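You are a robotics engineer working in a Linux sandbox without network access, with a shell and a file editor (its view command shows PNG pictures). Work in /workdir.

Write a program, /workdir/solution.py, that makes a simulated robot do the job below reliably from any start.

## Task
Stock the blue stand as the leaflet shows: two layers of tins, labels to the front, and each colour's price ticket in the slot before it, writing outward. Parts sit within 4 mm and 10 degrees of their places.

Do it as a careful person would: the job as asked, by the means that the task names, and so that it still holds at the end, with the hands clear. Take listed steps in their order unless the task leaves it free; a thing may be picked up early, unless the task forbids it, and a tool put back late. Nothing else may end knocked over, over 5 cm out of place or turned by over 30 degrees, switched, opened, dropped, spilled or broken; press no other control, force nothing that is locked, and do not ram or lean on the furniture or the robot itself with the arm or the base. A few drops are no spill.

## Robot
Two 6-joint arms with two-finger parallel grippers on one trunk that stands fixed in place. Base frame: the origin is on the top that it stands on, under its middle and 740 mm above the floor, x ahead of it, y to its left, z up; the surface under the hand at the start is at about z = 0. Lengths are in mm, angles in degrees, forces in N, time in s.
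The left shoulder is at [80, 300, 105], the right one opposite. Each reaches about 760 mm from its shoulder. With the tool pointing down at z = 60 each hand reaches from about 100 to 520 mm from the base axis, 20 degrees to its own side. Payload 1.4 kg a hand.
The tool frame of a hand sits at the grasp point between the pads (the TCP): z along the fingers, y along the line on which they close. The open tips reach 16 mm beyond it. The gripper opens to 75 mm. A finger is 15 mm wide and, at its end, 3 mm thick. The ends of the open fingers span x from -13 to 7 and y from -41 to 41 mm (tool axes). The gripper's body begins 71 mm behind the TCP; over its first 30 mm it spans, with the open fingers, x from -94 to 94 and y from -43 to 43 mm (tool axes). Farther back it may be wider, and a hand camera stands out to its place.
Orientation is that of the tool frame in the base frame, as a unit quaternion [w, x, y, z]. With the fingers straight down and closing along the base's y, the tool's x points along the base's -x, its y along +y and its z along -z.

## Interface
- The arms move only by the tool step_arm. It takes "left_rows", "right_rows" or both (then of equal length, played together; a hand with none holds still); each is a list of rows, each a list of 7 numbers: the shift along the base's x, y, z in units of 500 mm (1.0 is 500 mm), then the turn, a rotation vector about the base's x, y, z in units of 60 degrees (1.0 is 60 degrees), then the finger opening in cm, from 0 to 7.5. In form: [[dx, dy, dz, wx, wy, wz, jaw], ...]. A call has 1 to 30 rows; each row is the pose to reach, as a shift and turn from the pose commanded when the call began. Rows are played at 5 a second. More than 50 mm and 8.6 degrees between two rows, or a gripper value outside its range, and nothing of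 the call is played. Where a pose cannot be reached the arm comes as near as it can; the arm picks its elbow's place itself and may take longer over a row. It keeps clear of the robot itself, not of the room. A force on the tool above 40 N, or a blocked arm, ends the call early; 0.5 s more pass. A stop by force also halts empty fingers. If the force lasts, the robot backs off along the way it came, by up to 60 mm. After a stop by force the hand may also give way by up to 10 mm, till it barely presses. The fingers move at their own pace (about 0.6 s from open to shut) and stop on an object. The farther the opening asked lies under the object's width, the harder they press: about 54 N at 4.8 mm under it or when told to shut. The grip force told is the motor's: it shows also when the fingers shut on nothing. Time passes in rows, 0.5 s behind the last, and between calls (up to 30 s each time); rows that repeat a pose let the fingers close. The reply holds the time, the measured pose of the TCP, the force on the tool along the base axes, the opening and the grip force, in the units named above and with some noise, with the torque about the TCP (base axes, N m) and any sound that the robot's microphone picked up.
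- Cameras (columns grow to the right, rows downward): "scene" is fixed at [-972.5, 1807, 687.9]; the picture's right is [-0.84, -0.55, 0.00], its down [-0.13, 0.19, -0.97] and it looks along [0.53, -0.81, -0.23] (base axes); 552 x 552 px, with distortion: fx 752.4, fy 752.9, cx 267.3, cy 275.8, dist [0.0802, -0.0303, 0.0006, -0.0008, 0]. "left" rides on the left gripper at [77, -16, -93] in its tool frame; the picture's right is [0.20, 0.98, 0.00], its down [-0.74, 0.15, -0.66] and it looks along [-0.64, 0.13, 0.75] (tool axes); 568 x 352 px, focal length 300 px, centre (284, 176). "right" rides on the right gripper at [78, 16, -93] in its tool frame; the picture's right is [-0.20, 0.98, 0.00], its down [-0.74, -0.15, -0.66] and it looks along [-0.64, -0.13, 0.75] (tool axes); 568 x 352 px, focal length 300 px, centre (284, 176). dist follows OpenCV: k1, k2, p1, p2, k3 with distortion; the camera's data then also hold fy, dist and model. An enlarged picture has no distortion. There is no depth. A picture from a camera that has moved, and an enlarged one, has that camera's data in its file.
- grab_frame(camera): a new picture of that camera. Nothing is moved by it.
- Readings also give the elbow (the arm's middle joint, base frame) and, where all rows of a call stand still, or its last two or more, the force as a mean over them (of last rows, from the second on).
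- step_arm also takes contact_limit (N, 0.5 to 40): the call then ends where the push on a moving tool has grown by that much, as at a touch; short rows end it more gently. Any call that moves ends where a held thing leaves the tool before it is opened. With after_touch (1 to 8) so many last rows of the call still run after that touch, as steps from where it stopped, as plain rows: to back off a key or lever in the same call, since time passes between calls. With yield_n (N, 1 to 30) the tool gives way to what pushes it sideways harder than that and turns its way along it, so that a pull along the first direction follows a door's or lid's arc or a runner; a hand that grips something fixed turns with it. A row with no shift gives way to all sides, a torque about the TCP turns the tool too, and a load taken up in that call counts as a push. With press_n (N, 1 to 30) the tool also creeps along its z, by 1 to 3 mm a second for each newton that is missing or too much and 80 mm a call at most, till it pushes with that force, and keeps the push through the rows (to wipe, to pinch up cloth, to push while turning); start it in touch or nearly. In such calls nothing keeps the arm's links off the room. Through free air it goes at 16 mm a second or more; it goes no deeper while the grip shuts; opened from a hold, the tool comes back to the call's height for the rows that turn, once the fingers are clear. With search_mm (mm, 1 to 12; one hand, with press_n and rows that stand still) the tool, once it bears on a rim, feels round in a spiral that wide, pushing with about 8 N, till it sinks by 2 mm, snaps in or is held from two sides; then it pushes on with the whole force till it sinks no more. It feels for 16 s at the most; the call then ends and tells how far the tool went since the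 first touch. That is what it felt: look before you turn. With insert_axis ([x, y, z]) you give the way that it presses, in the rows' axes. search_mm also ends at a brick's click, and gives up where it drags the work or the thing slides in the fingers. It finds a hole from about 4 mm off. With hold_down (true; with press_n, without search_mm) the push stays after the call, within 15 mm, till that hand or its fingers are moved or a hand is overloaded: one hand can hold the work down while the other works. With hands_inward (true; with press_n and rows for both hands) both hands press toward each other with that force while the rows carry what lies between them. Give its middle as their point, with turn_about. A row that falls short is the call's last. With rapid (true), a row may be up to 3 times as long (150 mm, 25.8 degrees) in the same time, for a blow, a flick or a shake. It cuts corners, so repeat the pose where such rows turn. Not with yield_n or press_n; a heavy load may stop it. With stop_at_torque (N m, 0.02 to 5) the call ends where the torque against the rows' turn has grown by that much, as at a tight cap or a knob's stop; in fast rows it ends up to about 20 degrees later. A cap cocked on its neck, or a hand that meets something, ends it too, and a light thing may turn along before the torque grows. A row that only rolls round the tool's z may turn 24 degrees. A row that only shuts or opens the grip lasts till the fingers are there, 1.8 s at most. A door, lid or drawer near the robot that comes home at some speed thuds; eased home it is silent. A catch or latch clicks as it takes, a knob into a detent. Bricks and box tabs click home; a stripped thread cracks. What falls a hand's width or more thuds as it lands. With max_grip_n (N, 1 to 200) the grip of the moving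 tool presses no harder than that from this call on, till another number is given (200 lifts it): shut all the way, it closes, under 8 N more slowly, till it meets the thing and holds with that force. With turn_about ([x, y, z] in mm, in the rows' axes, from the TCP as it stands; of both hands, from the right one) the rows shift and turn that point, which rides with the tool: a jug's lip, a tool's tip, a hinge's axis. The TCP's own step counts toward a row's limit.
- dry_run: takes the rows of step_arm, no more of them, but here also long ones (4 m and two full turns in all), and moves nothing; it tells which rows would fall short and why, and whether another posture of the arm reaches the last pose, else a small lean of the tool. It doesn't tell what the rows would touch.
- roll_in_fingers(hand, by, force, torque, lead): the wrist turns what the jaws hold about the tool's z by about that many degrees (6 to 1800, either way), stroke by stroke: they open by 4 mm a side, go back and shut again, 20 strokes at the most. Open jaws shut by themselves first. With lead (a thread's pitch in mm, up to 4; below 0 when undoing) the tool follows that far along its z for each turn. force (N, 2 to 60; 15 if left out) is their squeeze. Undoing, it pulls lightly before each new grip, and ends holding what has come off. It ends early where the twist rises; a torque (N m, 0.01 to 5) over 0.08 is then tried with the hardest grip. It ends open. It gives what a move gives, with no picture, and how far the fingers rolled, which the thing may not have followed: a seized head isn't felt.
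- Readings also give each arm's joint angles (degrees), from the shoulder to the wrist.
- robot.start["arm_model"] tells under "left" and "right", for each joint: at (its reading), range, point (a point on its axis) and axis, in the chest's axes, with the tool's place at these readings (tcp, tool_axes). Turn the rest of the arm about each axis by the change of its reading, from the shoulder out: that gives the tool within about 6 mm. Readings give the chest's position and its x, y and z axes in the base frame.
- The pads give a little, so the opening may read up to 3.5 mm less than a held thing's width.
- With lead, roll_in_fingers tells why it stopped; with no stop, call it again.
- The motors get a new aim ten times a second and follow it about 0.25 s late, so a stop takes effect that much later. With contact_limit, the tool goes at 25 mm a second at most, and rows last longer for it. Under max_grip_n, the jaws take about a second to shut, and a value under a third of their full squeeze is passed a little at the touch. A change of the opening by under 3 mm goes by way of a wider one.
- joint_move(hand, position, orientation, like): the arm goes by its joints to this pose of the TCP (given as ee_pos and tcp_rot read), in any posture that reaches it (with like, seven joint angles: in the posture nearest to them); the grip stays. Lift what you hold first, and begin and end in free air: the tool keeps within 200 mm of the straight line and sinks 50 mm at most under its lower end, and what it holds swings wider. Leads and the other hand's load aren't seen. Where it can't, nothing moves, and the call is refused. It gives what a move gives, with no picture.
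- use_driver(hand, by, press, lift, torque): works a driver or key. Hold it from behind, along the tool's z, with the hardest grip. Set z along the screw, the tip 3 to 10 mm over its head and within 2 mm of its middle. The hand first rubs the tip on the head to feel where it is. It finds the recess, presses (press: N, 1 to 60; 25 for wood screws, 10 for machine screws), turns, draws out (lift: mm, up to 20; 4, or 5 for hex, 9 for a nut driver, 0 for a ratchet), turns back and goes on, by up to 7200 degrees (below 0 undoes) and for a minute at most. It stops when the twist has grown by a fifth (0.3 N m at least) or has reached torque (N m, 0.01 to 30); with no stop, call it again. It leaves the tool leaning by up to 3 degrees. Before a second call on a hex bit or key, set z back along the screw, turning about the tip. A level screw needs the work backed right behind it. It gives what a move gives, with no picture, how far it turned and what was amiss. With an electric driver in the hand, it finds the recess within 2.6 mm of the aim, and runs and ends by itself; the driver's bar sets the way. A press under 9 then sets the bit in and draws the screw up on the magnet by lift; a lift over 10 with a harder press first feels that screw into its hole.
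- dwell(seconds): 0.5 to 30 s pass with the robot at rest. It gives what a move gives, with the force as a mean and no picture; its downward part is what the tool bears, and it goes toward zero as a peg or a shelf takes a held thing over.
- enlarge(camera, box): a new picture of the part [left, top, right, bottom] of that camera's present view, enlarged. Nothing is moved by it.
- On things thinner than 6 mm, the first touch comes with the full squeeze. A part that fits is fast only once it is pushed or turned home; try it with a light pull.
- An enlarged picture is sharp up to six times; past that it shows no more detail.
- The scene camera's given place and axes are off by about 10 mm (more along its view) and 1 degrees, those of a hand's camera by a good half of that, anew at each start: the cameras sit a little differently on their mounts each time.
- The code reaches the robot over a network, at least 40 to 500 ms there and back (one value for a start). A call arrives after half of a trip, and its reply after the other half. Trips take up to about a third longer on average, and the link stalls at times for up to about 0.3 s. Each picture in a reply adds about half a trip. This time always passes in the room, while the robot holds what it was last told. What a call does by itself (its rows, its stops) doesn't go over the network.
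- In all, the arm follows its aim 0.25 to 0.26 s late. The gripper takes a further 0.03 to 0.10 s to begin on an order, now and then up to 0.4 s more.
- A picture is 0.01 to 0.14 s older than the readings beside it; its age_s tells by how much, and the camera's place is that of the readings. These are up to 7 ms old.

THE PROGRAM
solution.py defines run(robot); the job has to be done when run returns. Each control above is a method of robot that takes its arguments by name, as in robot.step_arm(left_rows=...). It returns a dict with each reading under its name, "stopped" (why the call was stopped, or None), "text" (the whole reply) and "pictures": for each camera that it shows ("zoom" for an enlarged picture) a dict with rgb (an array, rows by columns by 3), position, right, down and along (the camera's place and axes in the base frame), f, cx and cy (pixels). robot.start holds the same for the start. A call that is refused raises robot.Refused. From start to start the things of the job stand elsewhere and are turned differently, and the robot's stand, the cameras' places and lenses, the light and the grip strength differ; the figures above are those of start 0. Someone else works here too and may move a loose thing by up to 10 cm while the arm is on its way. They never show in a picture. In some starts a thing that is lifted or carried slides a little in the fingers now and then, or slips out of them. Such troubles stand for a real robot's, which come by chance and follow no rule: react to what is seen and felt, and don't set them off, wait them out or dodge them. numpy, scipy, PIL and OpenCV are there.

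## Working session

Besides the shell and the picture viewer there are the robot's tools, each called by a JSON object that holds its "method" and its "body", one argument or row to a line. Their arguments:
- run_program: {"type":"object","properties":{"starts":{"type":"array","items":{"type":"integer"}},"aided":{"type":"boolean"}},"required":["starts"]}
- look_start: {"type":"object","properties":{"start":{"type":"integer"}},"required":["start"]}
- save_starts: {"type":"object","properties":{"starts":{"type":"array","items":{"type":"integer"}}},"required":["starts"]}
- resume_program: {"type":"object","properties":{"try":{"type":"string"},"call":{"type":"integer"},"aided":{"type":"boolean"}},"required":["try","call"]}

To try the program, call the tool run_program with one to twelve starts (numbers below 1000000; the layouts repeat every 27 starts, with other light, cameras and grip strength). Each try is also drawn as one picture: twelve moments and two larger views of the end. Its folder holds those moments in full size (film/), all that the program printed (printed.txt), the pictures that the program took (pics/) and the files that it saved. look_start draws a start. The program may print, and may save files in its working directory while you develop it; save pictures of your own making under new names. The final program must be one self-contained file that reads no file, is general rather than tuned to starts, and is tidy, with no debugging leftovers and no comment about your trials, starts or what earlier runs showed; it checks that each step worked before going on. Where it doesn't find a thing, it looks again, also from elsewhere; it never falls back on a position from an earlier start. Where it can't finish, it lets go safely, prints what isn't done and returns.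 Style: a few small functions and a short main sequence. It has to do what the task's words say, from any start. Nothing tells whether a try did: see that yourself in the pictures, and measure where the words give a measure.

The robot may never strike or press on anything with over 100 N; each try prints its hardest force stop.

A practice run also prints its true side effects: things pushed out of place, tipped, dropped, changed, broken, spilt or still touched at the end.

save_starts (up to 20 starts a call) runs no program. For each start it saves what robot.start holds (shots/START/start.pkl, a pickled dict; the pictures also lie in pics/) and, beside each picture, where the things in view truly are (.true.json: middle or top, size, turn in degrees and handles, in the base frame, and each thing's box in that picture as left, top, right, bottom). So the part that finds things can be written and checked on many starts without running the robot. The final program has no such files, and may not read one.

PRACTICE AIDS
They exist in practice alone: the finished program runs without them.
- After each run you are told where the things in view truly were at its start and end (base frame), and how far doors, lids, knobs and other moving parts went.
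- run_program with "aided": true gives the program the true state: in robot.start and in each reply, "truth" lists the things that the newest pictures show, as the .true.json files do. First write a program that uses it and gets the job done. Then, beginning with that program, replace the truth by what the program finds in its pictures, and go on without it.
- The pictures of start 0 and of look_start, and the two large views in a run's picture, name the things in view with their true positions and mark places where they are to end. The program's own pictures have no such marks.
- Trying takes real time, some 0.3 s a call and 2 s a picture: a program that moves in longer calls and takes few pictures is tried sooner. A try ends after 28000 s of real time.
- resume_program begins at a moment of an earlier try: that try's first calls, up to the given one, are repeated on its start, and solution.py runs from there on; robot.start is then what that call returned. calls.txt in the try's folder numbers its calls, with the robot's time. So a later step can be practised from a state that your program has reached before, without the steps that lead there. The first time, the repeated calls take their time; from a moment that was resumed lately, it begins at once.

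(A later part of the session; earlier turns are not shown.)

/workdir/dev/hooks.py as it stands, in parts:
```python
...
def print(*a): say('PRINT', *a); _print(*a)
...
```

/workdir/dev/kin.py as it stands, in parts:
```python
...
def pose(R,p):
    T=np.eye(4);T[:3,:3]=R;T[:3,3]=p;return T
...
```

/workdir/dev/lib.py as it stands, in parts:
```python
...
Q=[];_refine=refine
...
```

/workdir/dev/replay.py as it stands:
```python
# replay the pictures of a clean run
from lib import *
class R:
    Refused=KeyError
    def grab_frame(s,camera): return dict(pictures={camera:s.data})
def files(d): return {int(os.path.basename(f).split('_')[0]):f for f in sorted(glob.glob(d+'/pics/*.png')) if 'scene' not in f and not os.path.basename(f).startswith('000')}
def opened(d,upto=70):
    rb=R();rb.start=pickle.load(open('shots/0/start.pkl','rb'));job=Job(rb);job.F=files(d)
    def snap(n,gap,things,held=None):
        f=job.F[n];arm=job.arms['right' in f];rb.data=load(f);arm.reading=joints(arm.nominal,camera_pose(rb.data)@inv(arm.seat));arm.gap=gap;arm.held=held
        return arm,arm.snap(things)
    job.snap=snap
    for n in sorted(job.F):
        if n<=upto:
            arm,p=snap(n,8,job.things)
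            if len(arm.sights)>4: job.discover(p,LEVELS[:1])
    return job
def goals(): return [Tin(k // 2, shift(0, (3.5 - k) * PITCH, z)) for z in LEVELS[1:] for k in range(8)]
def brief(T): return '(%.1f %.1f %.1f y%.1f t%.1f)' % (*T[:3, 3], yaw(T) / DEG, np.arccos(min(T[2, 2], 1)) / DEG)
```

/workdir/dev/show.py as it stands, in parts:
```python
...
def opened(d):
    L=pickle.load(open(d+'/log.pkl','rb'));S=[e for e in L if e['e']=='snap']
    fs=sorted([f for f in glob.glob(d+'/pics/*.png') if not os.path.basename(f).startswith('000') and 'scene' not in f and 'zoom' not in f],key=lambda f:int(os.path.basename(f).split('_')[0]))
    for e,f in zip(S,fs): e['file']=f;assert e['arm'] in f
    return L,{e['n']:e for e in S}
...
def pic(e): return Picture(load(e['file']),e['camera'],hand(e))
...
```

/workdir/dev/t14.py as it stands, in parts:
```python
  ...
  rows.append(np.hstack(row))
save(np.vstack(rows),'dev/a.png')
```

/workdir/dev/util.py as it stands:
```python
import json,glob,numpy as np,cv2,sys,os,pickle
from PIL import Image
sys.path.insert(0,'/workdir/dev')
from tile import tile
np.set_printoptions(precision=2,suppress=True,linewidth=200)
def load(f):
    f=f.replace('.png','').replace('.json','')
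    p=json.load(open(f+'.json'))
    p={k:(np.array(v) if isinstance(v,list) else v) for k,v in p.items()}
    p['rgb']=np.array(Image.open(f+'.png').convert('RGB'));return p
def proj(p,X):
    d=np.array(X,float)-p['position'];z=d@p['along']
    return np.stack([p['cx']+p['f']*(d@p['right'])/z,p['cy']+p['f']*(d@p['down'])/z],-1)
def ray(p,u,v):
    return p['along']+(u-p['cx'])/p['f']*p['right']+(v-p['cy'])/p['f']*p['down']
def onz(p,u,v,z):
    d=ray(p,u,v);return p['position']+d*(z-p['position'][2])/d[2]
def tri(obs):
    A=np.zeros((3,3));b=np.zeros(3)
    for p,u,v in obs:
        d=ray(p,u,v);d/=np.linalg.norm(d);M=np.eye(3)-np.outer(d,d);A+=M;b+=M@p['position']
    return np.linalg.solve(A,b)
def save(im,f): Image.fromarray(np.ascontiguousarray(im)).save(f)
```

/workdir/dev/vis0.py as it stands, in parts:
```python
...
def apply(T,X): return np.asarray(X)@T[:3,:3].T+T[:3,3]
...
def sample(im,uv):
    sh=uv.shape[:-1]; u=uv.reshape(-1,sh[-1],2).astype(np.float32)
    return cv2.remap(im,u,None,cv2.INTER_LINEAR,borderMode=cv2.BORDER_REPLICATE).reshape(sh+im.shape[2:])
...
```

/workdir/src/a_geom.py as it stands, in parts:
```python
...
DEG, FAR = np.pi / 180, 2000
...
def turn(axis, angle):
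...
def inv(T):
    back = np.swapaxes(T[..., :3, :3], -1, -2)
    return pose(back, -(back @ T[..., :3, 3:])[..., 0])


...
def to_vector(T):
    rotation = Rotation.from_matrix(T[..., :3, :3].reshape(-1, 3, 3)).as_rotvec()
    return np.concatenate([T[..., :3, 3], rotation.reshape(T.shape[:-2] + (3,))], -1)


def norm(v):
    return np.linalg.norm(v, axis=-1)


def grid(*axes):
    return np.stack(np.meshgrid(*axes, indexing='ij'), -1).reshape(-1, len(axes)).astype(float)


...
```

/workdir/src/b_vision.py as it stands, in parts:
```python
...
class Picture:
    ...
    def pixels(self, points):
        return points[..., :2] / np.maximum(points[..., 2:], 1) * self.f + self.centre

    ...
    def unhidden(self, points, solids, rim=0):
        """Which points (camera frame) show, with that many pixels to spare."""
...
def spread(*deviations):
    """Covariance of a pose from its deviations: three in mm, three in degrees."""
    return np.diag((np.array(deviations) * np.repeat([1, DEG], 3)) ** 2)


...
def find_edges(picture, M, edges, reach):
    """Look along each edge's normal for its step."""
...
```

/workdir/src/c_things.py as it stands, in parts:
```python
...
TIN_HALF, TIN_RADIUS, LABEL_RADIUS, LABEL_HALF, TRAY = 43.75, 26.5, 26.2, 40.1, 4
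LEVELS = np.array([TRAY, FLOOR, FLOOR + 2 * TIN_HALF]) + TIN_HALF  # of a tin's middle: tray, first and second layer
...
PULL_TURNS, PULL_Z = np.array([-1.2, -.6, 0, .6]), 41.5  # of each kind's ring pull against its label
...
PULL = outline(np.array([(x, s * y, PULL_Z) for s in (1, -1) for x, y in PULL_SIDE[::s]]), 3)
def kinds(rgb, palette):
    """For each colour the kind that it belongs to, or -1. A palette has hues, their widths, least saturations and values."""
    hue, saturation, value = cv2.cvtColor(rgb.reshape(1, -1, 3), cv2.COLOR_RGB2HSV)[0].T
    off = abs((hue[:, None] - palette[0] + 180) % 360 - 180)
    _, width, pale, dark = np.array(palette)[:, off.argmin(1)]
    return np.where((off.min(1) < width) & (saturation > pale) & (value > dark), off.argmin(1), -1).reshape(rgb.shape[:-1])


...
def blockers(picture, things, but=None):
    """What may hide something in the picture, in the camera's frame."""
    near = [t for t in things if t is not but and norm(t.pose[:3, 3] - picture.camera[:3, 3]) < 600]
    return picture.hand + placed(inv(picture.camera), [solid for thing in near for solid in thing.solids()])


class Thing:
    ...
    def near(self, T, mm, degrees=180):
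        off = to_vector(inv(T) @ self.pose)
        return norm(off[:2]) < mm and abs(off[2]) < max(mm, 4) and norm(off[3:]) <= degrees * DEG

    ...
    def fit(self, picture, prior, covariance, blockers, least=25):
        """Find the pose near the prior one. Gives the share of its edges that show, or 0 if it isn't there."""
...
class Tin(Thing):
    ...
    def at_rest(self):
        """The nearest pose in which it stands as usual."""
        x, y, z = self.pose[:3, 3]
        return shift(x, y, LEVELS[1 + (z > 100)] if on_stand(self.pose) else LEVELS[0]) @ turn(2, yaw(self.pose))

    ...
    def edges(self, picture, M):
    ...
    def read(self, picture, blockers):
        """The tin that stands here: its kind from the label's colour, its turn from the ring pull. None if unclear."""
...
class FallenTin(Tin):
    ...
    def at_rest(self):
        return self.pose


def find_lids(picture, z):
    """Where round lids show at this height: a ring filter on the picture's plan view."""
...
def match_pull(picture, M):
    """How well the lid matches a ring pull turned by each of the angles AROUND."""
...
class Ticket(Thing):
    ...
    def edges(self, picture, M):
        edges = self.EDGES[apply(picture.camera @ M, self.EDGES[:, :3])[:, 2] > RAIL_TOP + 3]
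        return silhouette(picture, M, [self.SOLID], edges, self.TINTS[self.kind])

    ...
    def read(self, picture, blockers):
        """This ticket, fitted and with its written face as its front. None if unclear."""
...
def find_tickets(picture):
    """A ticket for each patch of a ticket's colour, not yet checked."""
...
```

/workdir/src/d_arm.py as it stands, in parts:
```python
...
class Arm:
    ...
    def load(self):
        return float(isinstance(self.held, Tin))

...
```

```bash
cd /workdir; cat src/e_plan.py; cat src/a_geom.py
```

```text
# ---------------------------------------------------------------- keeping clear of the room, and planning

ROOM = [block((-FAR, -FAR, -FAR), (FAR, FAR, 2)), block((-FAR, -FAR, 0), (FAR, -509, FAR)),  # the table and its two walls
        block((385, -FAR, 0), (FAR, FAR, FAR)), block((60, -240, 0), (75, 240, 97))] + BLUE_SOLIDS[4:] + DISPLAYS
RIMS = [block((-FAR, -FAR, -FAR), (FAR, FAR, 16)), block((-81, -240, 0), (60, 240, 22))]  # the fingers stay above these,
GOODS = block((-FAR, -FAR, -FAR), (FAR, FAR, 93))  # free moves above all that may stand on the table
UNSEEN = [block((-FAR, -FAR, 0), (FAR, FAR, 130)), block((-FAR, -FAR, 0), (FAR, -410, FAR)),
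          block((80, -FAR, 0), (FAR, FAR, 320)), block((-FAR, 500, 0), (FAR, FAR, FAR))]  # till the stand is found
POST = hull(prism([(60, 0), (45, 100), (-170, 800), (-280, 800), (-60, 0)], -50, 50))
PARKED_ARM = [hull([wall(AROUND[::6], z, 60) for z in (-105, 45)]), block((-60, -65, 280), (270, 65, 530)),
              hull(prism([(50, 0), (20, 430), (-80, 430), (-190, 200), (-40, -40)], -55, 55))]


def obstacles(arm, things, but=None):
    """The room, the things, the camera post, this arm's foot and the other arm, parked."""
    robot = placed(arm.nominal, PARKED_ARM[:1]) + placed(shift(y=-600 * arm.side) @ arm.nominal, PARKED_ARM) + [POST]
    return (ROOM + placed(arm.base @ inv(arm.nominal), robot) + ([] if arm.sights else UNSEEN)
            + [solid for thing in things if thing is not but and thing is not arm.held for solid in thing.solids()])


def clearance(arm, angles, solids, gap, *carried):
    middles, radii = arm.spheres(angles, gap, *carried)
    return distance(solids, middles) - radii


def route(arm, goal, solids):
    """A clear path to the goal angles: straight if that will do, else a curve bent by two control points."""
    share = np.linspace(0, 1, 26)[:, None]
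    ends, gap = np.array([arm.angles, goal]), max(arm.gap, arm.jaw)
    straight = ends[0] + share * (ends[1] - ends[0])
    first, last = clearance(arm, ends, solids, gap, arm.carried).min(-1)
    needed = np.minimum(np.minimum(first + 60 * share, last + 60 * (1 - share)) - 1, 22)[:, 0]
    bends, scatter = np.zeros((1, 2, 6)), np.array([12, 16, 16, 20, 20, 25]) * DEG
    for _ in range(9):
        paths = straight + 3 * share * (1 - share) * ((1 - share) * bends[:, :1] + share * bends[:, 1:])
        short = np.max([needed - clearance(arm, paths, solids, gap, arm.carried).min(-1),
                        min(0, *arm.leeway(ends, gap)) - arm.leeway(paths, gap),
                        3 * (min(2, *arm.margin(ends)) - arm.margin(paths))], 0).clip(0)
        order = np.argsort(short.sum(1) + short.max(1) * 5 + 20 * norm(bends).sum(1))
        if short[order[0]].max() < 3:
            return paths[order[0]]
        best = bends[order[:5]]
        scatter = scatter if len(bends) == 1 else .55 * scatter + .45 * best.std(0)
        bends = np.r_[best[:1], best.mean(0) + scatter * RNG.normal(size=(50, 2, 6))]
    return None


def travel(arm, goal, things):
    """Go to the goal angles through free air, if need be by way of a high posture."""
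    solids, sunk = obstacles(arm, things) + [GOODS], -clearance(arm, arm.angles, [GOODS], arm.gap, arm.carried).min()
    if sunk > 0:
        arm.follow(arm.reach(shift(z=np.linspace(0, sunk + 14, 4)[1:]) @ arm.tool), 13)
    for high in [None] + [np.r_[swing, -25 * DEG, 80 * DEG, 80 * DEG, 0, goal[5]] for swing in (arm.angles[0], goal[0])]:
        path = None if high is None else route(arm, high, solids)
        if path is not None:
            arm.follow(path)
        path = route(arm, goal, solids)
        if path is not None:
            return arm.follow(path)
    raise Trouble('there is no clear way')


def best_view(arm, targets, weights, things, taken, far, slant=Tin.SLANT):
    """Angles, unlike those taken, from which the camera sees most of the weighted targets; and which it sees.
    It is to be no farther from them than far, and off them along each axis by the share that slant gives."""
    angles = RNG.uniform([-80, -55, 30, 110, -45, -108], [80, 50, 135, 190, 45, 108], (4000, 6)) * DEG
    angles[:, 3] -= angles[:, 1] + angles[:, 2]
    tools = links(arm.base, angles)[-1]
    usable = (arm.margin(angles) > 4) & (tools[:, 2, 3] > 130)
    angles, cameras = angles[usable], tools[usable] @ arm.mount
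    points = apply(inv(cameras), targets)
    seen = (norm(points) < far) & (abs(cameras[:, None, :3, 3] - targets) >= norm(points)[..., None] * slant).all(-1)
    seen &= arm.picture.inside(arm.picture.pixels(points), 30)
    seen[seen] = arm.picture.unhidden(points[seen], placed(inv(arm.mount), arm.hand_solids()), 20)
    score = seen @ weights * np.prod([1 - np.exp(-2 * norm(angles - one) ** 2) for one in taken], 0)
    order = np.argsort(-score)[:400]
    clear = clearance(arm, angles[order], obstacles(arm, things) + [GOODS], arm.gap).min(-1) > 28
    clear &= arm.leeway(angles[order], arm.gap) > 5
    return angles[order[clear.argmax()]] if clear.any() else PARKED, seen[order[clear.argmax()]]


def ways(arm, thing, T, holds, solids):
    """For a thing at rest at T with the tool at holds in its frame: the angles along which the
    open hand leaves it, and those along which the hand takes it away. Both begin at the grasp."""
    tools = T @ holds
    rise = np.maximum(55, 16 - clearance(arm, joints(arm.base, tools), [GOODS], thing.OPENING).min(-1))[..., None]
    back = -tools[..., None, :2, 2] * (rise.clip(max=73) * [0, 0, 0, 1])[..., None]
    shifts, away = np.vstack([np.zeros(3), thing.way_out(T, solids)]), (T - arm.base)[:2, 3]
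    shifts[-1, :2] += away / norm(away) * np.clip(160 - norm(away), 0, 30)  # the arm cannot lift high right at its foot
    foot = T[:3, 3] + shifts - [0, 0, 30]
    return (arm.reach(shift(back[..., 0], back[..., 1], [0, 15, 38, 0] + rise * [0, 0, 0, 1]) @ tools[..., None, :, :]),
            arm.reach(shift(*shifts.T) @ tools[..., None, :, :], foot))


def grip_costs(arm, thing, T, holds, solids, spare):
    """How awkward it is to take or leave the thing at T with each hold; infinite where it cannot be done."""
    costs, tools = np.full(holds.shape[:-2], np.inf), T @ holds
    near = arm.margin(joints(arm.base, shift(z=np.array([-3, 9])) @ tools[..., None, :, :])).min(-1)
    able = (near > max(spare, -3) / 2) & (abs(tools[..., 2, 1]) < .5)
    if able.any():
        empty, laden = ways(arm, thing, T, holds[able], solids)
        room = clearance(arm, empty[:, [0, 2, 3]], solids + RIMS, thing.OPENING).min((1, 2))
        stops = np.concatenate([laden[:, 1:], (laden[:, 1:3] + laden[:, 2:4]) / 2], 1)
        laden_room = clearance(arm, stops, solids, thing.WIDTH, apply(inv(holds[able]), thing.SKIN)[:, None])
        laden_room[..., -len(thing.SKIN):] += 12
        room = np.min([room, laden_room.min((1, 2)), arm.leeway(empty, thing.OPENING).min(1)], 0)
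        fit = (room > spare) & (arm.margin(np.concatenate([empty, laden], 1)).min(1) > max(spare, -3) / 2)
        shunned = np.exp(-4 * norm(empty[:, :1] - arm.setbacks) ** 2).sum(1)
        costs[able] = np.where(fit, 16 * np.exp(-room.clip(-6) / 3.3) + 3 * np.exp(-near[able] / 4) + 2 * shunned, np.inf)
    return costs


class Plan:
    """The cheapest way to bring a thing to one of the spots, if need be by setting it down at others and taking it anew.
    For each spot, and each of the thing's turns on it, ends tells what it costs to leave it there for good."""

    def __init__(self, arms, thing, spots, ends, things, spare):
        self.thing, self.things, self.spots, self.spare, self.to_go = thing, things, spots, spare, ends
        tables = np.array([[self.costs(arm, T, thing.GRIPS, max(spare, 0)) for T in spots] for arm in arms])
        tables = np.stack([np.roll(tables, -k, -1) for k in range(thing.TURNS)], 2)  # arm, spot, turn, tilt, azimuth
        for _ in range(4):
            held = 4 + thing.GRIP_COSTS + (tables + self.to_go[..., None, None]).min((1, 2))
            self.to_go = np.minimum(ends, (tables + held[:, None, None]).min((0, 3, 4)))
        costs = held + [self.costs(arm, thing.at_rest(), thing.GRIPS, spare) for arm in arms] + RNG.uniform(0, .05, held.shape)
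        arm, tilt, azimuth = np.unravel_index(costs.argmin(), costs.shape)
        self.cost, self.arm, self.hold = costs.min(), arms[arm], thing.GRIPS[tilt, azimuth]

    def costs(self, arm, T, holds, spare):
        return grip_costs(arm, self.thing, T, holds, obstacles(arm, self.things, self.thing), spare)

    def leaving(self, arm):
        """Where to set the thing down, as the arm holds it now."""
        turns = turn(2, np.arange(self.thing.TURNS) * 2 * np.pi / self.thing.TURNS)
        for spare in np.clip(self.spare, 0, 1.5) - 1, -3:
            costs = np.minimum(self.to_go, 99) + [self.costs(arm, T, turns @ arm.hold, spare) for T in self.spots]
            if np.isfinite(costs.min()):
                spot, k = np.unravel_index(costs.argmin(), costs.shape)
                return self.spots[spot] @ turns[k]
        raise Trouble('there is nowhere to set it down')
"""Stock the blue stand: two layers of tins, labels to the front, then the four price tickets."""
from contextlib import suppress

import cv2
import numpy as np
from scipy.ndimage import gaussian_filter1d, maximum_filter
from scipy.signal import fftconvolve
from scipy.spatial import ConvexHull
from scipy.spatial.transform import Rotation

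DEG, FAR = np.pi / 180, 2000
RNG = np.random.default_rng(0)


# ---------------------------------------------------------------- poses (4 x 4 matrices, also stacked)

def pose(rotation, position):
    T = np.zeros(np.broadcast_shapes(np.shape(rotation)[:-2], np.shape(position)[:-1]) + (4, 4))
    T[..., :3, :3], T[..., :3, 3], T[..., 3, 3] = rotation, position, 1
    return T


def shift(x=0, y=0, z=0):
    return pose(np.eye(3), np.stack(np.broadcast_arrays(x, y, z), -1))


def turn(axis, angle):
    i, j = (axis + 1) % 3, (axis + 2) % 3
    T = np.tile(np.eye(4), np.shape(angle) + (1, 1))
    T[..., i, i] = T[..., j, j] = np.cos(angle)
    T[..., j, i] = np.sin(angle)
    T[..., i, j] = -T[..., j, i]
    return T


def inv(T):
    back = np.swapaxes(T[..., :3, :3], -1, -2)
    return pose(back, -(back @ T[..., :3, 3:])[..., 0])


def apply(T, points):
    return np.asarray(points) @ np.swapaxes(T[..., :3, :3], -1, -2) + T[..., None, :3, 3]


def from_vector(v):
    """Pose from a shift and a rotation vector."""
    v = np.array(v, float)
    return pose(Rotation.from_rotvec(v[..., 3:].reshape(-1, 3)).as_matrix().reshape(v.shape[:-1] + (3, 3)), v[..., :3])


def to_vector(T):
    rotation = Rotation.from_matrix(T[..., :3, :3].reshape(-1, 3, 3)).as_rotvec()
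    return np.concatenate([T[..., :3, 3], rotation.reshape(T.shape[:-2] + (3,))], -1)


def norm(v):
    return np.linalg.norm(v, axis=-1)


def grid(*axes):
    return np.stack(np.meshgrid(*axes, indexing='ij'), -1).reshape(-1, len(axes)).astype(float)


# ---------------------------------------------------------------- kinematics

UPPER, FORE, WRIST, TCP = 264.0, 252.2, 74.0, shift(44, 0, 166.3)
CHAIN = [(shift(), 2), (shift(20), 1), (shift(z=UPPER), 1), (shift(z=FORE), 1), (shift(z=WRIST), 0), (shift(), 2)]
LIMITS = np.array([[-140, -80, 20, -74, -75, -118], [140, 110, 155, 101.7, 75, 118]]) * DEG


def links(base, q):
    """The frames of the six joints and, last, of the tool."""
    frames = [base]
    for i, (offset, axis) in enumerate(CHAIN):
        frames.append(frames[-1] @ offset @ turn(axis, q[..., i]))
    return frames[1:] + [frames[-1] @ TCP]


def joints(base, T):
    """Joint angles for a tool pose; out of reach, the elbow is straight."""
    T = inv(base) @ T @ inv(TCP)
    swing = np.arctan2(T[..., 1, 3], T[..., 0, 3])
    T = turn(2, -swing) @ T
    pitch = np.arctan2(T[..., 0, 2], T[..., 2, 2]) % (2 * np.pi)
    out, up = T[..., 0, 3] - 20 - WRIST * np.sin(pitch), T[..., 2, 3] - WRIST * np.cos(pitch)
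    elbow = np.arccos(np.clip((out ** 2 + up ** 2 - UPPER ** 2 - FORE ** 2) / (2 * UPPER * FORE), -1, 1))
    shoulder = np.arctan2(out, up) - np.arctan2(FORE * np.sin(elbow), UPPER + FORE * np.cos(elbow))
    return np.stack([swing, shoulder, elbow, pitch - shoulder - elbow, -np.arcsin(np.clip(T[..., 1, 2], -1, 1)),
                     np.arctan2(T[..., 1, 0], T[..., 1, 1])], -1)


def margin(q):
    """Degrees left to the nearest joint limit, or to where the wrist gets too near the base's axis."""
    out = 20 + np.sin(np.cumsum(q[..., 1:4], -1)) @ [UPPER, FORE, WRIST]
    return np.minimum(np.minimum(q - LIMITS[0], LIMITS[1] - q).min(-1) / DEG, (out - 40) / 5)


def grip(azimuth, tilt):
    """Fingers down, closing level; the camera looks toward azimuth and the fingers lean that way by tilt."""
    return turn(2, azimuth) @ turn(1, np.pi - tilt)
```

```bash
cd /workdir; cat dev/show.py; ls -d runs/0{19,20,21,24,29}_*/log.pkl | wc -l; ls runs/024_*/ -d; tail -3 runs/024_*/say.txt | head -60
```

```text
# python3 dev/show.py rundir out.png cols scale n n n ...   (n = call numbers of snaps); overlays the fits
from lib import *
def opened(d):
    L=pickle.load(open(d+'/log.pkl','rb'));S=[e for e in L if e['e']=='snap']
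    fs=sorted([f for f in glob.glob(d+'/pics/*.png') if not os.path.basename(f).startswith('000') and 'scene' not in f and 'zoom' not in f],key=lambda f:int(os.path.basename(f).split('_')[0]))
    for e,f in zip(S,fs): e['file']=f;assert e['arm'] in f
    return L,{e['n']:e for e in S}
def hand(e):
    a=Arm.__new__(Arm);a.gap=e['gap'];return placed(inv(e['mount']),a.hand_solids())
def pic(e): return Picture(load(e['file']),e['camera'],hand(e))
def shown(L,e,k=2,fits=True):
    p=pic(e);im=cv2.resize(p.rgb.clip(0,255).astype(np.uint8),None,fx=k,fy=k,interpolation=cv2.INTER_CUBIC);M=inv(p.camera)
    if fits:
        if e['sight'] is not None: draw(p,M,stand_edges(p,M,p.hand),None,k,im)
        for f in L:
            if f['e']=='fit' and f['n']==e['n']:
                t=globals()[f['shape']](f['kind'],f['pose']);M=inv(p.camera)@t.pose;E=t.edges(p,M);draw(p,M,E,np.full(len(E),f['ok']),k,im)
    cv2.putText(im,'%d %s'%(e['n'],e['arm']),(5,25),0,.8,(255,255,0),2);return im
if __name__=='__main__':
    L,S=opened(sys.argv[1]);c=int(sys.argv[3]);k=float(sys.argv[4]);ims=[]
    for n in sys.argv[5:]:
        e=S[min(S,key=lambda m:abs(m-abs(int(n))))];ims.append(cv2.resize(shown(L,e,2,int(n)>0),None,fx=k/2,fy=k/2,interpolation=cv2.INTER_AREA))
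    ims+=[0*ims[0]]*(-len(ims)%c);save(np.vstack([np.hstack(ims[i:i+c]) for i in range(0,len(ims),c)]),sys.argv[2])
56
runs/024_start271/
runs/024_start272/
runs/024_start274/
runs/024_start276/
runs/024_start279/
runs/024_start280/
runs/024_start284/
runs/024_start286/
runs/024_start288/
runs/024_start292/
runs/024_start293/
runs/024_start295/tail: option used in invalid context -- 3
```

```bash
cd /workdir; cat > dev/tk.py <<'E'
# faces of tickets as discover would see them
from show import *
out=[]
for d in sys.argv[2:]:
    L,S=opened(d)
    for n,e in S.items():
        known=[globals()[a](k,T) for a,k,T in e['things']]
        tickets=[t for t in known if isinstance(t,Ticket)]
        if not tickets: continue
        ok=[t for t in tickets if abs((inv(t.pose)@e['camera'])[0,3])>.28*norm((inv(t.pose)@e['camera'])[:3,3]) and norm((t.pose-e['camera'])[:3,3])<420]
        ok=[t for t in ok if t.pose[2,3]<35]
        if not ok: continue
        p=pic(e)
        for g in find_tickets(p):
            m=[t for t in tickets if t.near(g.pose,40) and t.pose[2,3]<35]
            if not m: continue
            t=m[0];bl=blockers(p,known,t)
            share=g.fit(p,g.pose,spread(6,6,.7,.5,1.5,25),bl,50)
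            if not share: continue
            M=inv(p.camera)@g.pose;eye=inv(M)[:3,3]
            face=apply(M,grid([0],np.arange(-36,37),np.arange(-8,27)))
            front=(inv(t.pose)@p.camera)[0,3]<0
            out.append(dict(d=d,n=n,kind=g.kind,true=t.kind,front=front,eye=eye,share=share,off=to_vector(inv(t.pose)@g.pose),rgb=sample(p.rgb,p.pixels(face)).reshape(73,35,3),free=p.unhidden(face,bl,3).reshape(73,35)))
    print(d,len(out),flush=True)
pickle.dump(out,open(sys.argv[1],'wb'))
E
export OMP_NUM_THREADS=1 PYTHONPATH=$PYTHONPATH:dev; (timeout 550 python3 dev/tk.py dev/tk1.pkl runs/024_* runs/019_* > dev/tk1.txt 2>&1 &) ; timeout 550 python3 dev/tk.py dev/tk2.pkl runs/021_* runs/020_* | tail -3; sleep 5; tail -3 dev/tk1.txt
```

```text
runs/021_start242 760
runs/021_start244 829
runs/021_start247 898
    def pic(e): return Picture(load(e['file']),e['camera'],hand(e))
                                    ~^^^^^^^^
KeyError: 'file'Traceback (most recent call last):
  File "/workdir/dev/tk.py", line 13, in <module>
    p=pic(e)
  File "/workdir/dev/show.py", line 10, in pic
    def pic(e): return Picture(load(e['file']),e['camera'],hand(e))
                                    ~^^^^^^^^
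KeyError: 'file'
```

```bash
cd /workdir; sed -i "s/        if not tickets: continue/        if not tickets or 'file' not in e: continue/" dev/tk.py; export OMP_NUM_THREADS=1 PYTHONPATH=$PYTHONPATH:dev; (timeout 550 python3 dev/tk.py dev/tk1.pkl runs/024_* runs/019_* > dev/tk1.txt 2>&1 &) ; time timeout 550 python3 dev/tk.py dev/tk2.pkl runs/021_* runs/020_* | tail -3; sleep 5; tail -3 dev/tk1.txt
```

```text
runs/020_start207 898
runs/020_start210 898
runs/020_start214 898
runs/019_start117 816
runs/019_start121 816
runs/019_start133 816
real	1m34.922s
user	1m30.773s
sys	0m2.731s
```

```bash
cd /workdir; cat > dev/tk2.py <<'E'
from lib import *
D=pickle.load(open('dev/tk1.pkl','rb'))+pickle.load(open('dev/tk2.pkl','rb'))
D=[e for e in D if abs(e['eye'][0])>=.3*norm(e['eye']) and e['free'][10:63,6:26].all() and (kinds(e['rgb'][10:63,6:26].copy(),Ticket.PALETTE)==e['kind']).mean()>=.4]
print(len(D),sum(e['front'] for e in D),'wrong kind',sum(e['kind']!=e['true'] for e in D))
fr=np.array([e['front'] for e in D])
def old(e): return np.log(e['rgb'][10:63,6:26].sum(-1)+20).std()
def report(name,f):
    v=np.array([f(e) for e in D]);print(name,'front',np.percentile(v[fr],[0,1,5,50]).round(3),'back',np.percentile(v[~fr],[50,95,99,100]).round(3));return v
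np.set_printoptions(precision=3)
v=report('old',old)
def cols(e,k=4):
    g=np.log(e['rgb'][14:58,6:26].sum(-1)+20);return np.sort(g.reshape(k,-1).std(1))
report('min4',lambda e:cols(e)[0]);report('2nd4',lambda e:cols(e)[1]);report('min2',lambda e:cols(e,2)[0])
def rows(e,q=50):
    g=np.log(e['rgb'][10:63,6:26].sum(-1)+20);return np.percentile(g.std(1),q)
report('medcol',rows);report('q35col',lambda e:rows(e,35))
def det(e,q):
    g=np.log(e['rgb'][10:63,6:26].sum(-1)+20);g=g-np.median(g,0);return np.percentile(g.std(1),q)
report('det50',lambda e:det(e,50))
def ch(e,q):
    g=np.log(e['rgb'][10:63,6:26].sum(-1)+20);return np.percentile(abs(np.diff(g,axis=0)).mean(1),q)
report('dy50',lambda e:ch(e,50))
def show(E,f):
    ims=[cv2.resize(np.ascontiguousarray(e['rgb'].clip(0,255).astype(np.uint8).transpose(1,0,2)[::-1]),None,fx=2,fy=2) for e in E]
    save(np.vstack([np.hstack(ims[i:i+10]) for i in range(0,len(ims),10)]),f)
o=np.argsort(v);F=[D[i] for i in o if fr[i]];B=[D[i] for i in o if not fr[i]]
show(F[:30]+F[len(F)//2:][:20]+B[-40:]+B[len(B)//2:][:10],'dev/a.png')
E
export OMP_NUM_THREADS=1 PYTHONPATH=$PYTHONPATH:dev; timeout 100 python3 dev/tk2.py
```

```text
725 243 wrong kind 0
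old front [0.134 0.146 0.168 0.24 ] back [0.064 0.078 0.083 0.119]
min4 front [0.017 0.023 0.03  0.159] back [0.057 0.071 0.076 0.101]
2nd4 front [0.045 0.058 0.084 0.218] back [0.06  0.074 0.08  0.122]
min2 front [0.066 0.143 0.17  0.246] back [0.059 0.073 0.078 0.112]
medcol front [0.019 0.028 0.034 0.2  ] back [0.062 0.074 0.081 0.118]
q35col front [0.016 0.021 0.029 0.135] back [0.059 0.072 0.078 0.104]
det50 front [0.018 0.02  0.023 0.139] back [0.01  0.014 0.017 0.036]
dy50 front [0.013 0.015 0.02  0.058] back [0.007 0.01  0.012 0.017]
```

View /workdir/dev/a.png

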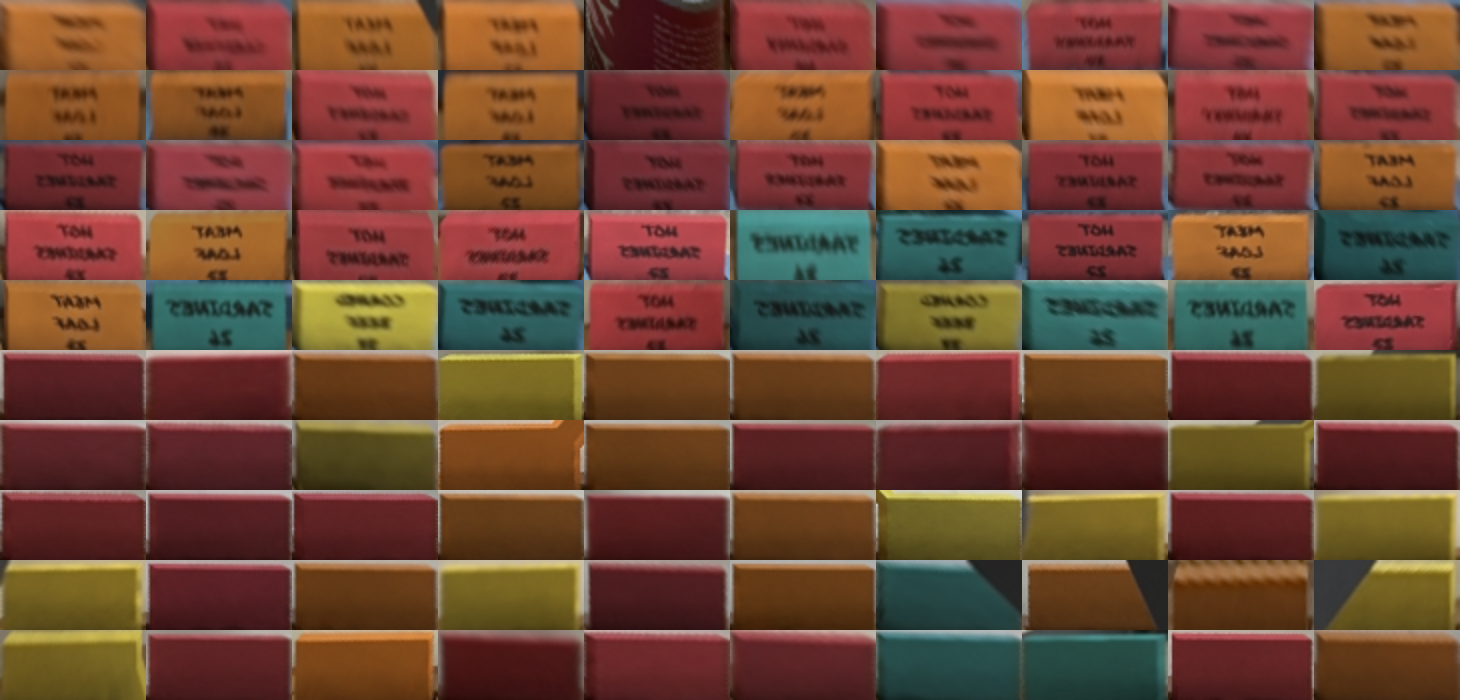

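```bash
cd /workdir; cat > dev/tk3.py <<'E'
from lib import *
D0=pickle.load(open('dev/tk1.pkl','rb'))+pickle.load(open('dev/tk2.pkl','rb'))
np.set_printoptions(precision=3)
for label,D in (('strict',[e for e in D0 if abs(e['eye'][0])>=.3*norm(e['eye']) and e['free'][10:63,6:26].all() and (kinds(e['rgb'][10:63,6:26].copy(),Ticket.PALETTE)==e['kind']).mean()>=.4]),
  ('fingers allowed',[e for e in D0 if abs(e['eye'][0])>=.3*norm(e['eye']) and e['free'][10:63,6:26].mean()>.5 and (kinds(e['rgb'][10:63,6:26].copy(),Ticket.PALETTE)==e['kind']).mean()>=.4]),
  ('grazing',[e for e in D0 if .3>abs(e['eye'][0])/norm(e['eye'])>.15 and e['free'][10:63,6:26].all() and (kinds(e['rgb'][10:63,6:26].copy(),Ticket.PALETTE)==e['kind']).mean()>=.4])):
    fr=np.array([e['front'] for e in D]);print(label,len(D),fr.sum())
    def report(name,f):
        v=np.array([f(e) for e in D]);print('  ',name,'front',np.percentile(v[fr],[0,1,5,50]).round(3),'back',np.percentile(v[~fr],[50,95,99,100]).round(3));return v
    report('old',lambda e:np.log(e['rgb'][10:63,6:26].sum(-1)+20).std())
    def bh(e,k,w,z0=6,z1=28):
        g=np.log(e['rgb'][10:63,z0:z1].sum(-1)+20);return cv2.morphologyEx(g,cv2.MORPH_BLACKHAT,np.ones(k))[26-w:27+w].mean()
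    for k in (1,9),(1,11),(9,9),(11,11),(15,15):
        for w in 10,14: report('bh %s %d'%(k,w),lambda e:bh(e,k,w))
    report('bh small',lambda e:bh(e,(11,11),12,6,26))
    report('own',lambda e:(kinds(e['rgb'][10:63,6:26].copy(),Ticket.PALETTE)==e['kind']).mean())
    report('ownsides',lambda e:(kinds(e['rgb'][10:63,6:26].copy(),Ticket.PALETTE)==e['kind'])[np.r_[0:5,48:53]].mean())
E
export OMP_NUM_THREADS=1 PYTHONPATH=$PYTHONPATH:dev; timeout 100 python3 dev/tk3.py
```

```text
strict 725 243
   old front [0.134 0.146 0.168 0.24 ] back [0.064 0.078 0.083 0.119]
   bh (1, 9) 10 front [0.103 0.115 0.135 0.207] back [0.01  0.015 0.016 0.018]
   bh (1, 9) 14 front [0.103 0.116 0.127 0.187] back [0.01  0.015 0.016 0.017]
   bh (1, 11) 10 front [0.113 0.141 0.161 0.217] back [0.013 0.02  0.021 0.022]
   bh (1, 11) 14 front [0.104 0.129 0.141 0.198] back [0.014 0.02  0.021 0.022]
   bh (9, 9) 10 front [0.12  0.148 0.165 0.238] back [0.016 0.022 0.025 0.042]
   bh (9, 9) 14 front [0.113 0.139 0.154 0.215] back [0.016 0.023 0.025 0.041]
   bh (11, 11) 10 front [0.126 0.162 0.178 0.245] back [0.02  0.028 0.031 0.045]
   bh (11, 11) 14 front [0.118 0.145 0.16  0.22 ] back [0.021 0.028 0.031 0.044]
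   bh (15, 15) 10 front [0.129 0.171 0.184 0.254] back [0.031 0.04  0.044 0.054]
   bh (15, 15) 14 front [0.122 0.154 0.17  0.229] back [0.032 0.041 0.045 0.052]
   bh small front [0.126 0.158 0.176 0.242] back [0.021 0.029 0.033 0.041]
   own front [0.627 0.74  0.815 0.976] back [1. 1. 1. 1.]
   ownsides front [0.845 0.919 0.995 1.   ] back [1. 1. 1. 1.]
fingers allowed 920 275
   old front [0.118 0.142 0.169 0.241] back [0.063 0.089 0.162 0.23 ]
   bh (1, 9) 10 front [0.096 0.109 0.133 0.207] back [0.01  0.015 0.016 0.019]
   bh (1, 9) 14 front [0.087 0.104 0.126 0.187] back [0.01  0.015 0.016 0.018]
   bh (1, 11) 10 front [0.101 0.14  0.159 0.219] back [0.013 0.02  0.021 0.023]
   bh (1, 11) 14 front [0.092 0.129 0.141 0.199] back [0.013 0.02  0.021 0.022]
   bh (9, 9) 10 front [0.111 0.138 0.164 0.245] back [0.016 0.022 0.025 0.042]
   bh (9, 9) 14 front [0.103 0.132 0.153 0.217] back [0.016 0.023 0.025 0.041]
   bh (11, 11) 10 front [0.115 0.156 0.177 0.25 ] back [0.021 0.028 0.031 0.045]
   bh (11, 11) 14 front [0.107 0.143 0.159 0.222] back [0.021 0.028 0.031 0.044]
   bh (15, 15) 10 front [0.125 0.17  0.184 0.258] back [0.031 0.04  0.044 0.054]
   bh (15, 15) 14 front [0.118 0.151 0.171 0.231] back [0.031 0.04  0.045 0.052]
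   bh small front [0.107 0.151 0.174 0.244] back [0.021 0.029 0.033 0.041]
   own front [0.627 0.718 0.802 0.97 ] back [1. 1. 1. 1.]
   ownsides front [0.5   0.762 0.935 1.   ] back [1. 1. 1. 1.]
grazing 563 60
   old front [0.114 0.117 0.13  0.211] back [0.054 0.075 0.103 0.144]
   bh (1, 9) 10 front [0.033 0.046 0.073 0.164] back [0.009 0.015 0.024 0.045]
   bh (1, 9) 14 front [0.04  0.044 0.06  0.15 ] back [0.009 0.015 0.024 0.042]
   bh (1, 11) 10 front [0.036 0.061 0.086 0.191] back [0.012 0.019 0.027 0.05 ]
   bh (1, 11) 14 front [0.046 0.059 0.079 0.175] back [0.012 0.019 0.027 0.047]
   bh (9, 9) 10 front [0.078 0.081 0.104 0.194] back [0.015 0.023 0.037 0.053]
   bh (9, 9) 14 front [0.069 0.076 0.091 0.179] back [0.015 0.023 0.037 0.049]
   bh (11, 11) 10 front [0.104 0.104 0.117 0.21 ] back [0.018 0.028 0.042 0.058]
   bh (11, 11) 14 front [0.091 0.094 0.107 0.191] back [0.018 0.028 0.043 0.055]
   bh (15, 15) 10 front [0.118 0.122 0.128 0.23 ] back [0.026 0.038 0.051 0.067]
   bh (15, 15) 14 front [0.098 0.108 0.12  0.213] back [0.026 0.037 0.049 0.065]
   bh small front [0.105 0.109 0.117 0.208] back [0.018 0.026 0.035 0.061]
   own front [0.538 0.593 0.726 0.996] back [1. 1. 1. 1.]
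   ownsides front [0.5   0.562 0.784 1.   ] back [1. 1. 1. 1.]
```

```bash
cd /workdir; cat > dev/tn.py <<'E'
# how well a right and a wrong turn of a resting tin can be told apart
from show import *
out=[];R=np.random.default_rng(1)
def parts(t,p,bl):
    M=inv(p.camera)@t.pose;E=t.edges(p,M);E=E[p.unhidden(apply(M,E[:,:3]),bl,2)]
    if len(E)<10: return (0,0),(0,0),(0,0)
    found,target,normal=find_edges(p,M,E,2);P=apply(M,E[:,:3]);good=found&(abs(((target-p.pixels(P))*normal).sum(1))<.6+.15*p.f/P[:,2])
    pull=abs(E[:,2]-PULL_Z)<.01;fld=E[:,6:].any(1)&(abs(E[:,2])<39)
    return [(m.sum(),good[m].sum()) for m in (pull,fld,~pull&~fld)]
for d in sys.argv[2:]:
    L,S=opened(d);cache={}
    for f in L:
        if f['e']!='fit' or f['shape']!='Tin' or f['held'] or not np.allclose(f['cov'],Tin.RESTING) or not f['ok']: continue
        e=S[f['n']]
        if 'file' not in e: continue
        known=[globals()[a](k,T) for a,k,T in e['things']];t=Tin(f['kind'],f['pose']);known=[k for k in known if not k.near(t.pose,30)]
        p=pic(e);bl=blockers(p,known);r=dict(d=d,n=f['n'],least=f['least'],kind=t.kind,pose=t.pose,eye=(inv(t.pose)@p.camera)[:3,3],share=f['ok'],parts=parts(t,p,bl))
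        M=inv(p.camera)@t.pose;r['pullfree']=p.unhidden(apply(M,PULL[:,:3]),bl).mean();r['match']=match_pull(p,M)
        a=R.uniform(20,340);w=Tin(t.kind,t.at_rest()@turn(2,a*DEG));r['wshare']=w.fit(p,w.pose,Tin.RESTING,bl,f['least']);r['wparts']=parts(w,p,bl);r['woff']=to_vector(inv(t.pose)@w.pose)
        g=Tin(None,t.at_rest()).read(p,bl);r['read']=g and (g.kind,to_vector(inv(t.pose)@g.pose),Q[-1])
        out.append(r)
    print(d,len(out),flush=True)
pickle.dump(out,open(sys.argv[1],'wb'))
E
export OMP_NUM_THREADS=1 PYTHONPATH=$PYTHONPATH:dev; (timeout 570 python3 dev/tn.py dev/tn1.pkl runs/024_* > dev/tk1.txt 2>&1 &) ; time timeout 570 python3 dev/tn.py dev/tn2.pkl runs/021_* | tail -3; sleep 5; tail -3 dev/tk1.txt
```

```text
runs/021_start242 826
runs/021_start244 932
runs/021_start247 1010
runs/024_start292 833
runs/024_start293 925
runs/024_start295 1016
real	3m28.501s
user	3m22.242s
sys	0m2.433s
```

```bash
cd /workdir; cat > dev/tn2.py <<'E'
from lib import *
np.set_printoptions(precision=2)
D=pickle.load(open('dev/tn1.pkl','rb'))+pickle.load(open('dev/tn2.pkl','rb'))
P=lambda v,q=[0,.5,1,5,25,50,75,95,99,100]:np.percentile(v,q).round(2)
print(len(D))
W=[e for e in D if abs(e['woff'][5])>15*DEG and e['wshare']]
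print('wrong fits accepted',len(W))
print('share right',P([e['share'] for e in D]));print('share wrong',P([e['wshare'] for e in W]))
def ys(p): return (p[0][1]+p[1][1])/max(p[0][0]+p[1][0],1)
print('n yaw edges',P([e['parts'][0][0]+e['parts'][1][0] for e in D]))
for name,f in (('pull',lambda p:p[0]),('fields',lambda p:p[1]),('both',lambda p:np.add(p[0],p[1]))):
    print(name,'right',P([f(e['parts'])[1]/f(e['parts'])[0] for e in D if f(e['parts'])[0]>15]));print(name,'wrong',P([f(e['wparts'])[1]/f(e['wparts'])[0] for e in W if f(e['wparts'])[0]>15]))
print('gain right-wrong',P([e['share']-e['wshare'] for e in W]))
rd=[e for e in D if e['read']];print('reads',len(rd),'of',len(D),'; least 25:',sum(e['least']==25 for e in rd),'of',sum(e['least']==25 for e in D))
bad=[e for e in rd if e['read'][0]!=e['kind'] or abs(e['read'][1][5])>15*DEG]
print('bad reads',len(bad))
for e in bad: print(e['d'],e['n'],e['kind'],e['read'][0],'yaw off %.0f'%(e['read'][1][5]/DEG),'share %.2f vs read %.2f'%(e['share'],e['read'][2][1]),'match %.2f'%e['match'].max(),e['eye'].round(),'pullfree %.2f'%e['pullfree'])
ok=[e for e in D if e['pullfree']>.85 and e['eye'][2]>60]
def at(e): return e['match'][int(round(PULL_TURNS[e['kind']]/(5*DEG)))%72]
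print('pull visible',len(ok),'match at right',P([at(e) for e in ok]),'max',P([e['match'].max() for e in ok]),'max-at',P([e['match'].max()-at(e) for e in ok]))
def far(e):
    k=int(round(PULL_TURNS[e['kind']]/(5*DEG)));return np.roll(e['match'],-k)[5:-4]
print('best far',P([far(e).max() for e in ok]),'lead',P([at(e)-far(e).max() for e in ok]))
E
export OMP_NUM_THREADS=1 PYTHONPATH=$PYTHONPATH:dev; timeout 100 python3 dev/tn2.py
cat > dev/r2.py <<'E'
from replay import *
d='runs/030_start403';job=opened(d,67)
for n in 88,101,105,108,387,404,615,726,730:
    arm,p=job.snap(n,8 if n<110 else 75 if n<700 else 15,job.things)
    at=(-110,444) if n<400 else (0,194);z=LEVELS[0] if n<400 else LEVELS[2]
    for T in find_lids(p,z+TIN_HALF):
        if norm(T[:2,3]-at)<30:
            for k in range(3):
                g=Tin(None,T);M=inv(p.camera)@T;m=match_pull(p,M);t=g.read(p,blockers(p,[t for t in job.things if not t.near(T,30)]))
                print(n,brief(T),(inv(T)@p.camera)[:3,3].round(),'match %.2f at %d'%(m.max(),m.argmax()*5),t and (t.kind,brief(t.pose),Q[-1]))
            print((m*100).round().astype(int))
E
timeout 200 python3 dev/r2.py
```

```text
2026
wrong fits accepted 1481
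share right [0.51 0.59 0.62 0.68 0.78 0.83 0.86 0.91 0.95 0.98]
share wrong [0.5  0.5  0.5  0.51 0.55 0.59 0.63 0.7  0.75 0.85]
n yaw edges [ 13.   25.   26.   35.   46.   72.5  89.  110.  111.  118. ]
pull right [0.05 0.32 0.37 0.47 0.68 0.79 0.89 1.   1.   1.  ]
pull wrong [0.   0.03 0.05 0.08 0.16 0.21 0.29 0.42 0.53 0.88]
fields right [0.31 0.7  0.77 0.88 0.97 1.   1.   1.   1.   1.  ]
fields wrong [0.   0.   0.   0.02 0.1  0.2  0.35 0.65 0.9  1.  ]
both right [0.28 0.44 0.47 0.63 0.81 0.88 0.94 0.99 1.   1.  ]
both wrong [0.02 0.05 0.05 0.09 0.16 0.22 0.29 0.43 0.53 0.86]
gain right-wrong [-0.1  -0.03  0.01  0.09  0.19  0.24  0.29  0.35  0.38  0.44]
reads 1421 of 2026 ; least 25: 1221 of 1430
bad reads 0
pull visible 1897 match at right [0.06 0.21 0.3  0.39 0.48 0.58 0.65 0.71 0.73 0.75] max [0.15 0.28 0.33 0.41 0.49 0.59 0.65 0.71 0.73 0.75] max-at [0.   0.   0.   0.   0.   0.   0.   0.03 0.05 0.13]
best far [0.15 0.21 0.22 0.26 0.32 0.36 0.39 0.42 0.45 0.47] lead [-0.13 -0.03  0.03  0.08  0.17  0.23  0.28  0.32  0.33  0.35]
105 (-104.4 444.7 47.8 y0.0 t0.0) [ 197. -112.  204.] match 0.37 at 220 None
105 (-104.4 444.7 47.8 y0.0 t0.0) [ 197. -112.  204.] match 0.37 at 220 None
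105 (-104.4 444.7 47.8 y0.0 t0.0) [ 197. -112.  204.] match 0.37 at 220 None
[18 16 17 20 20 18 14 10  9 11 13 12  9  8  8 10 15 19 22 23 24 25 25 26 27 29 30 32 33 33 33 32 32 32 31 31 30 29 30 31 32 34 36 37 37 36 35 35 35 36 36 37 37 36 34 29 23 17 11  7  8  9 10 10 11 12
 11 13 17 20 20 19]
108 (-108.7 443.2 47.8 y0.0 t0.0) [-21. -17. 224.] match 0.64 at 320 None
108 (-108.7 443.2 47.8 y0.0 t0.0) [-21. -17. 224.] match 0.64 at 320 None
108 (-108.7 443.2 47.8 y0.0 t0.0) [-21. -17. 224.] match 0.64 at 320 None
[31 32 32 31 29 28 27 27 26 26 26 24 22 21 19 18 17 17 17 16 17 18 19 20 23 24 24 23 22 21 20 18 16 14 11 10 10  9  9 10 11 12 13 15 17 20 22 25 26 27 27 27 28 28 30 30 30 28 25 22 19 26 40 55 64 62
 48 33 21 20 24 28]
387 (-112.0 446.8 47.8 y0.0 t0.0) [-114.   20.  137.] match 0.67 at 325 (np.int64(0), '(-110.0 445.9 49.3 y32.0 t0.6)', (np.int64(179), np.float64(0.8325581395348837)))
387 (-112.0 446.8 47.8 y0.0 t0.0) [-114.   20.  137.] match 0.67 at 325 (np.int64(0), '(-110.0 446.0 49.3 y32.0 t0.6)', (np.int64(177), np.float64(0.8232558139534883)))
387 (-112.0 446.8 47.8 y0.0 t0.0) [-114.   20.  137.] match 0.67 at 325 (np.int64(0), '(-110.0 445.9 49.3 y32.0 t0.6)', (np.int64(178), np.float64(0.827906976744186)))
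[32 30 28 25 20 15 10 10 12 12 11 10 11 12 13 13 12 12 13 12 12 10 13 18 20 21 21 19 17 17 21 23 24 24 21 16 11  7  8  8  8  8  9 11 11 11 11 10 10 11 11 11  9  7  6  6  6  7  8 10 15 22 36 52 65 67
 56 42 30 27 28 30]
404 (-2.6 193.2 149.2 y0.0 t0.0) [-109.  -41.  136.] match 0.54 at 355 (np.int64(0), '(0.4 193.8 151.1 y64.2 t0.5)', (np.int64(197), np.float64(0.8995433789954338)))
404 (-2.6 193.2 149.2 y0.0 t0.0) [-109.  -41.  136.] match 0.54 at 355 (np.int64(0), '(0.4 193.8 151.1 y64.2 t0.5)', (np.int64(198), np.float64(0.9041095890410958)))
404 (-2.6 193.2 149.2 y0.0 t0.0) [-109.  -41.  136.] match 0.54 at 355 (np.int64(0), '(0.4 193.8 151.1 y64.2 t0.5)', (np.int64(198), np.float64(0.9041095890410958)))
[51 38 23 13 13 12 12 12 11  9  8  7  7  9 10 11 12 11 11 12 12 12 13 13 13 13 13 11 13 17 20 22 23 22 20 16 17 20 21 21 20 17 11  6  5  6  7  8  8  9 10 11 11 12 12 12 12 13 12 10  9  8  8  9 10 13
 16 19 24 33 47 54]
615 (-1.3 193.1 149.2 y0.0 t0.0) [-124. -109.  186.] match 0.66 at 355 (np.int64(0), '(1.1 196.3 149.1 y64.2 t0.1)', (np.int64(157), np.float64(0.6916299559471366)))
615 (-1.3 193.1 149.2 y0.0 t0.0) [-124. -109.  186.] match 0.66 at 355 (np.int64(0), '(1.1 196.3 149.1 y64.2 t0.1)', (np.int64(160), np.float64(0.7048458149779736)))
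615 (-1.3 193.1 149.2 y0.0 t0.0) [-124. -109.  186.] match 0.66 at 355 (np.int64(0), '(1.2 196.3 149.1 y64.2 t0.1)', (np.int64(155), np.float64(0.6828193832599119)))
[66 54 40 29 25 28 32 34 36 34 32 28 24 21 19 16 16 16 15 14 14 14 14 13 12 12 12 12 12 12 17 21 21 19 18 16 16 16 18 19 18 16 12  7  6  7  8  9 10  9  9  8  7  6  6  7  8  8  8  8  9 12 14 16 17 18
 19 22 26 38 55 66]
726 (0.0 194.6 149.2 y0.0 t0.0) [ -1.  49. 211.] match 0.71 at 355 None
726 (0.0 194.6 149.2 y0.0 t0.0) [ -1.  49. 211.] match 0.71 at 355 None
726 (0.0 194.6 149.2 y0.0 t0.0) [ -1.  49. 211.] match 0.71 at 355 None
[61 44 30 25 29 34 38 40 40 38 36 33 29 27 26 26 26 25 25 25 23 21 18 16 14 12 12 10  9 10 13 16 19 22 24 24 24 21 17 14 12 11 10 12 12 11 12 13 15 18 21 25 28 29 31 32 33 35 35 35 37 38 39 37 35 31
 28 29 38 54 68 71]
730 (-0.7 193.5 149.2 y0.0 t0.0) [-63. -61. 149.] match 0.67 at 355 (np.int64(0), '(0.1 194.0 149.7 y64.2 t0.7)', (np.int64(157), np.float64(0.7929292929292929)))
730 (-0.7 193.5 149.2 y0.0 t0.0) [-63. -61. 149.] match 0.67 at 355 (np.int64(0), '(0.1 193.9 149.7 y64.2 t0.7)', (np.int64(156), np.float64(0.7878787878787878)))
730 (-0.7 193.5 149.2 y0.0 t0.0) [-63. -61. 149.] match 0.67 at 355 (np.int64(0), '(0.1 193.9 149.7 y64.2 t0.7)', (np.int64(156), np.float64(0.7878787878787878)))
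[65 52 38 28 27 30 33 36 37 37 35 33 32 30 29 30 29 27 25 21 18 15 13 12 13 13 13 14 15 15 15 16 20 23 25 27 27 25 22 20 17 16 15 15 16 16 16 16 16 17 17 19 21 24 28 31 33 34 34 34 34 35 36 37 36 34
 30 26 29 43 58 67]
```

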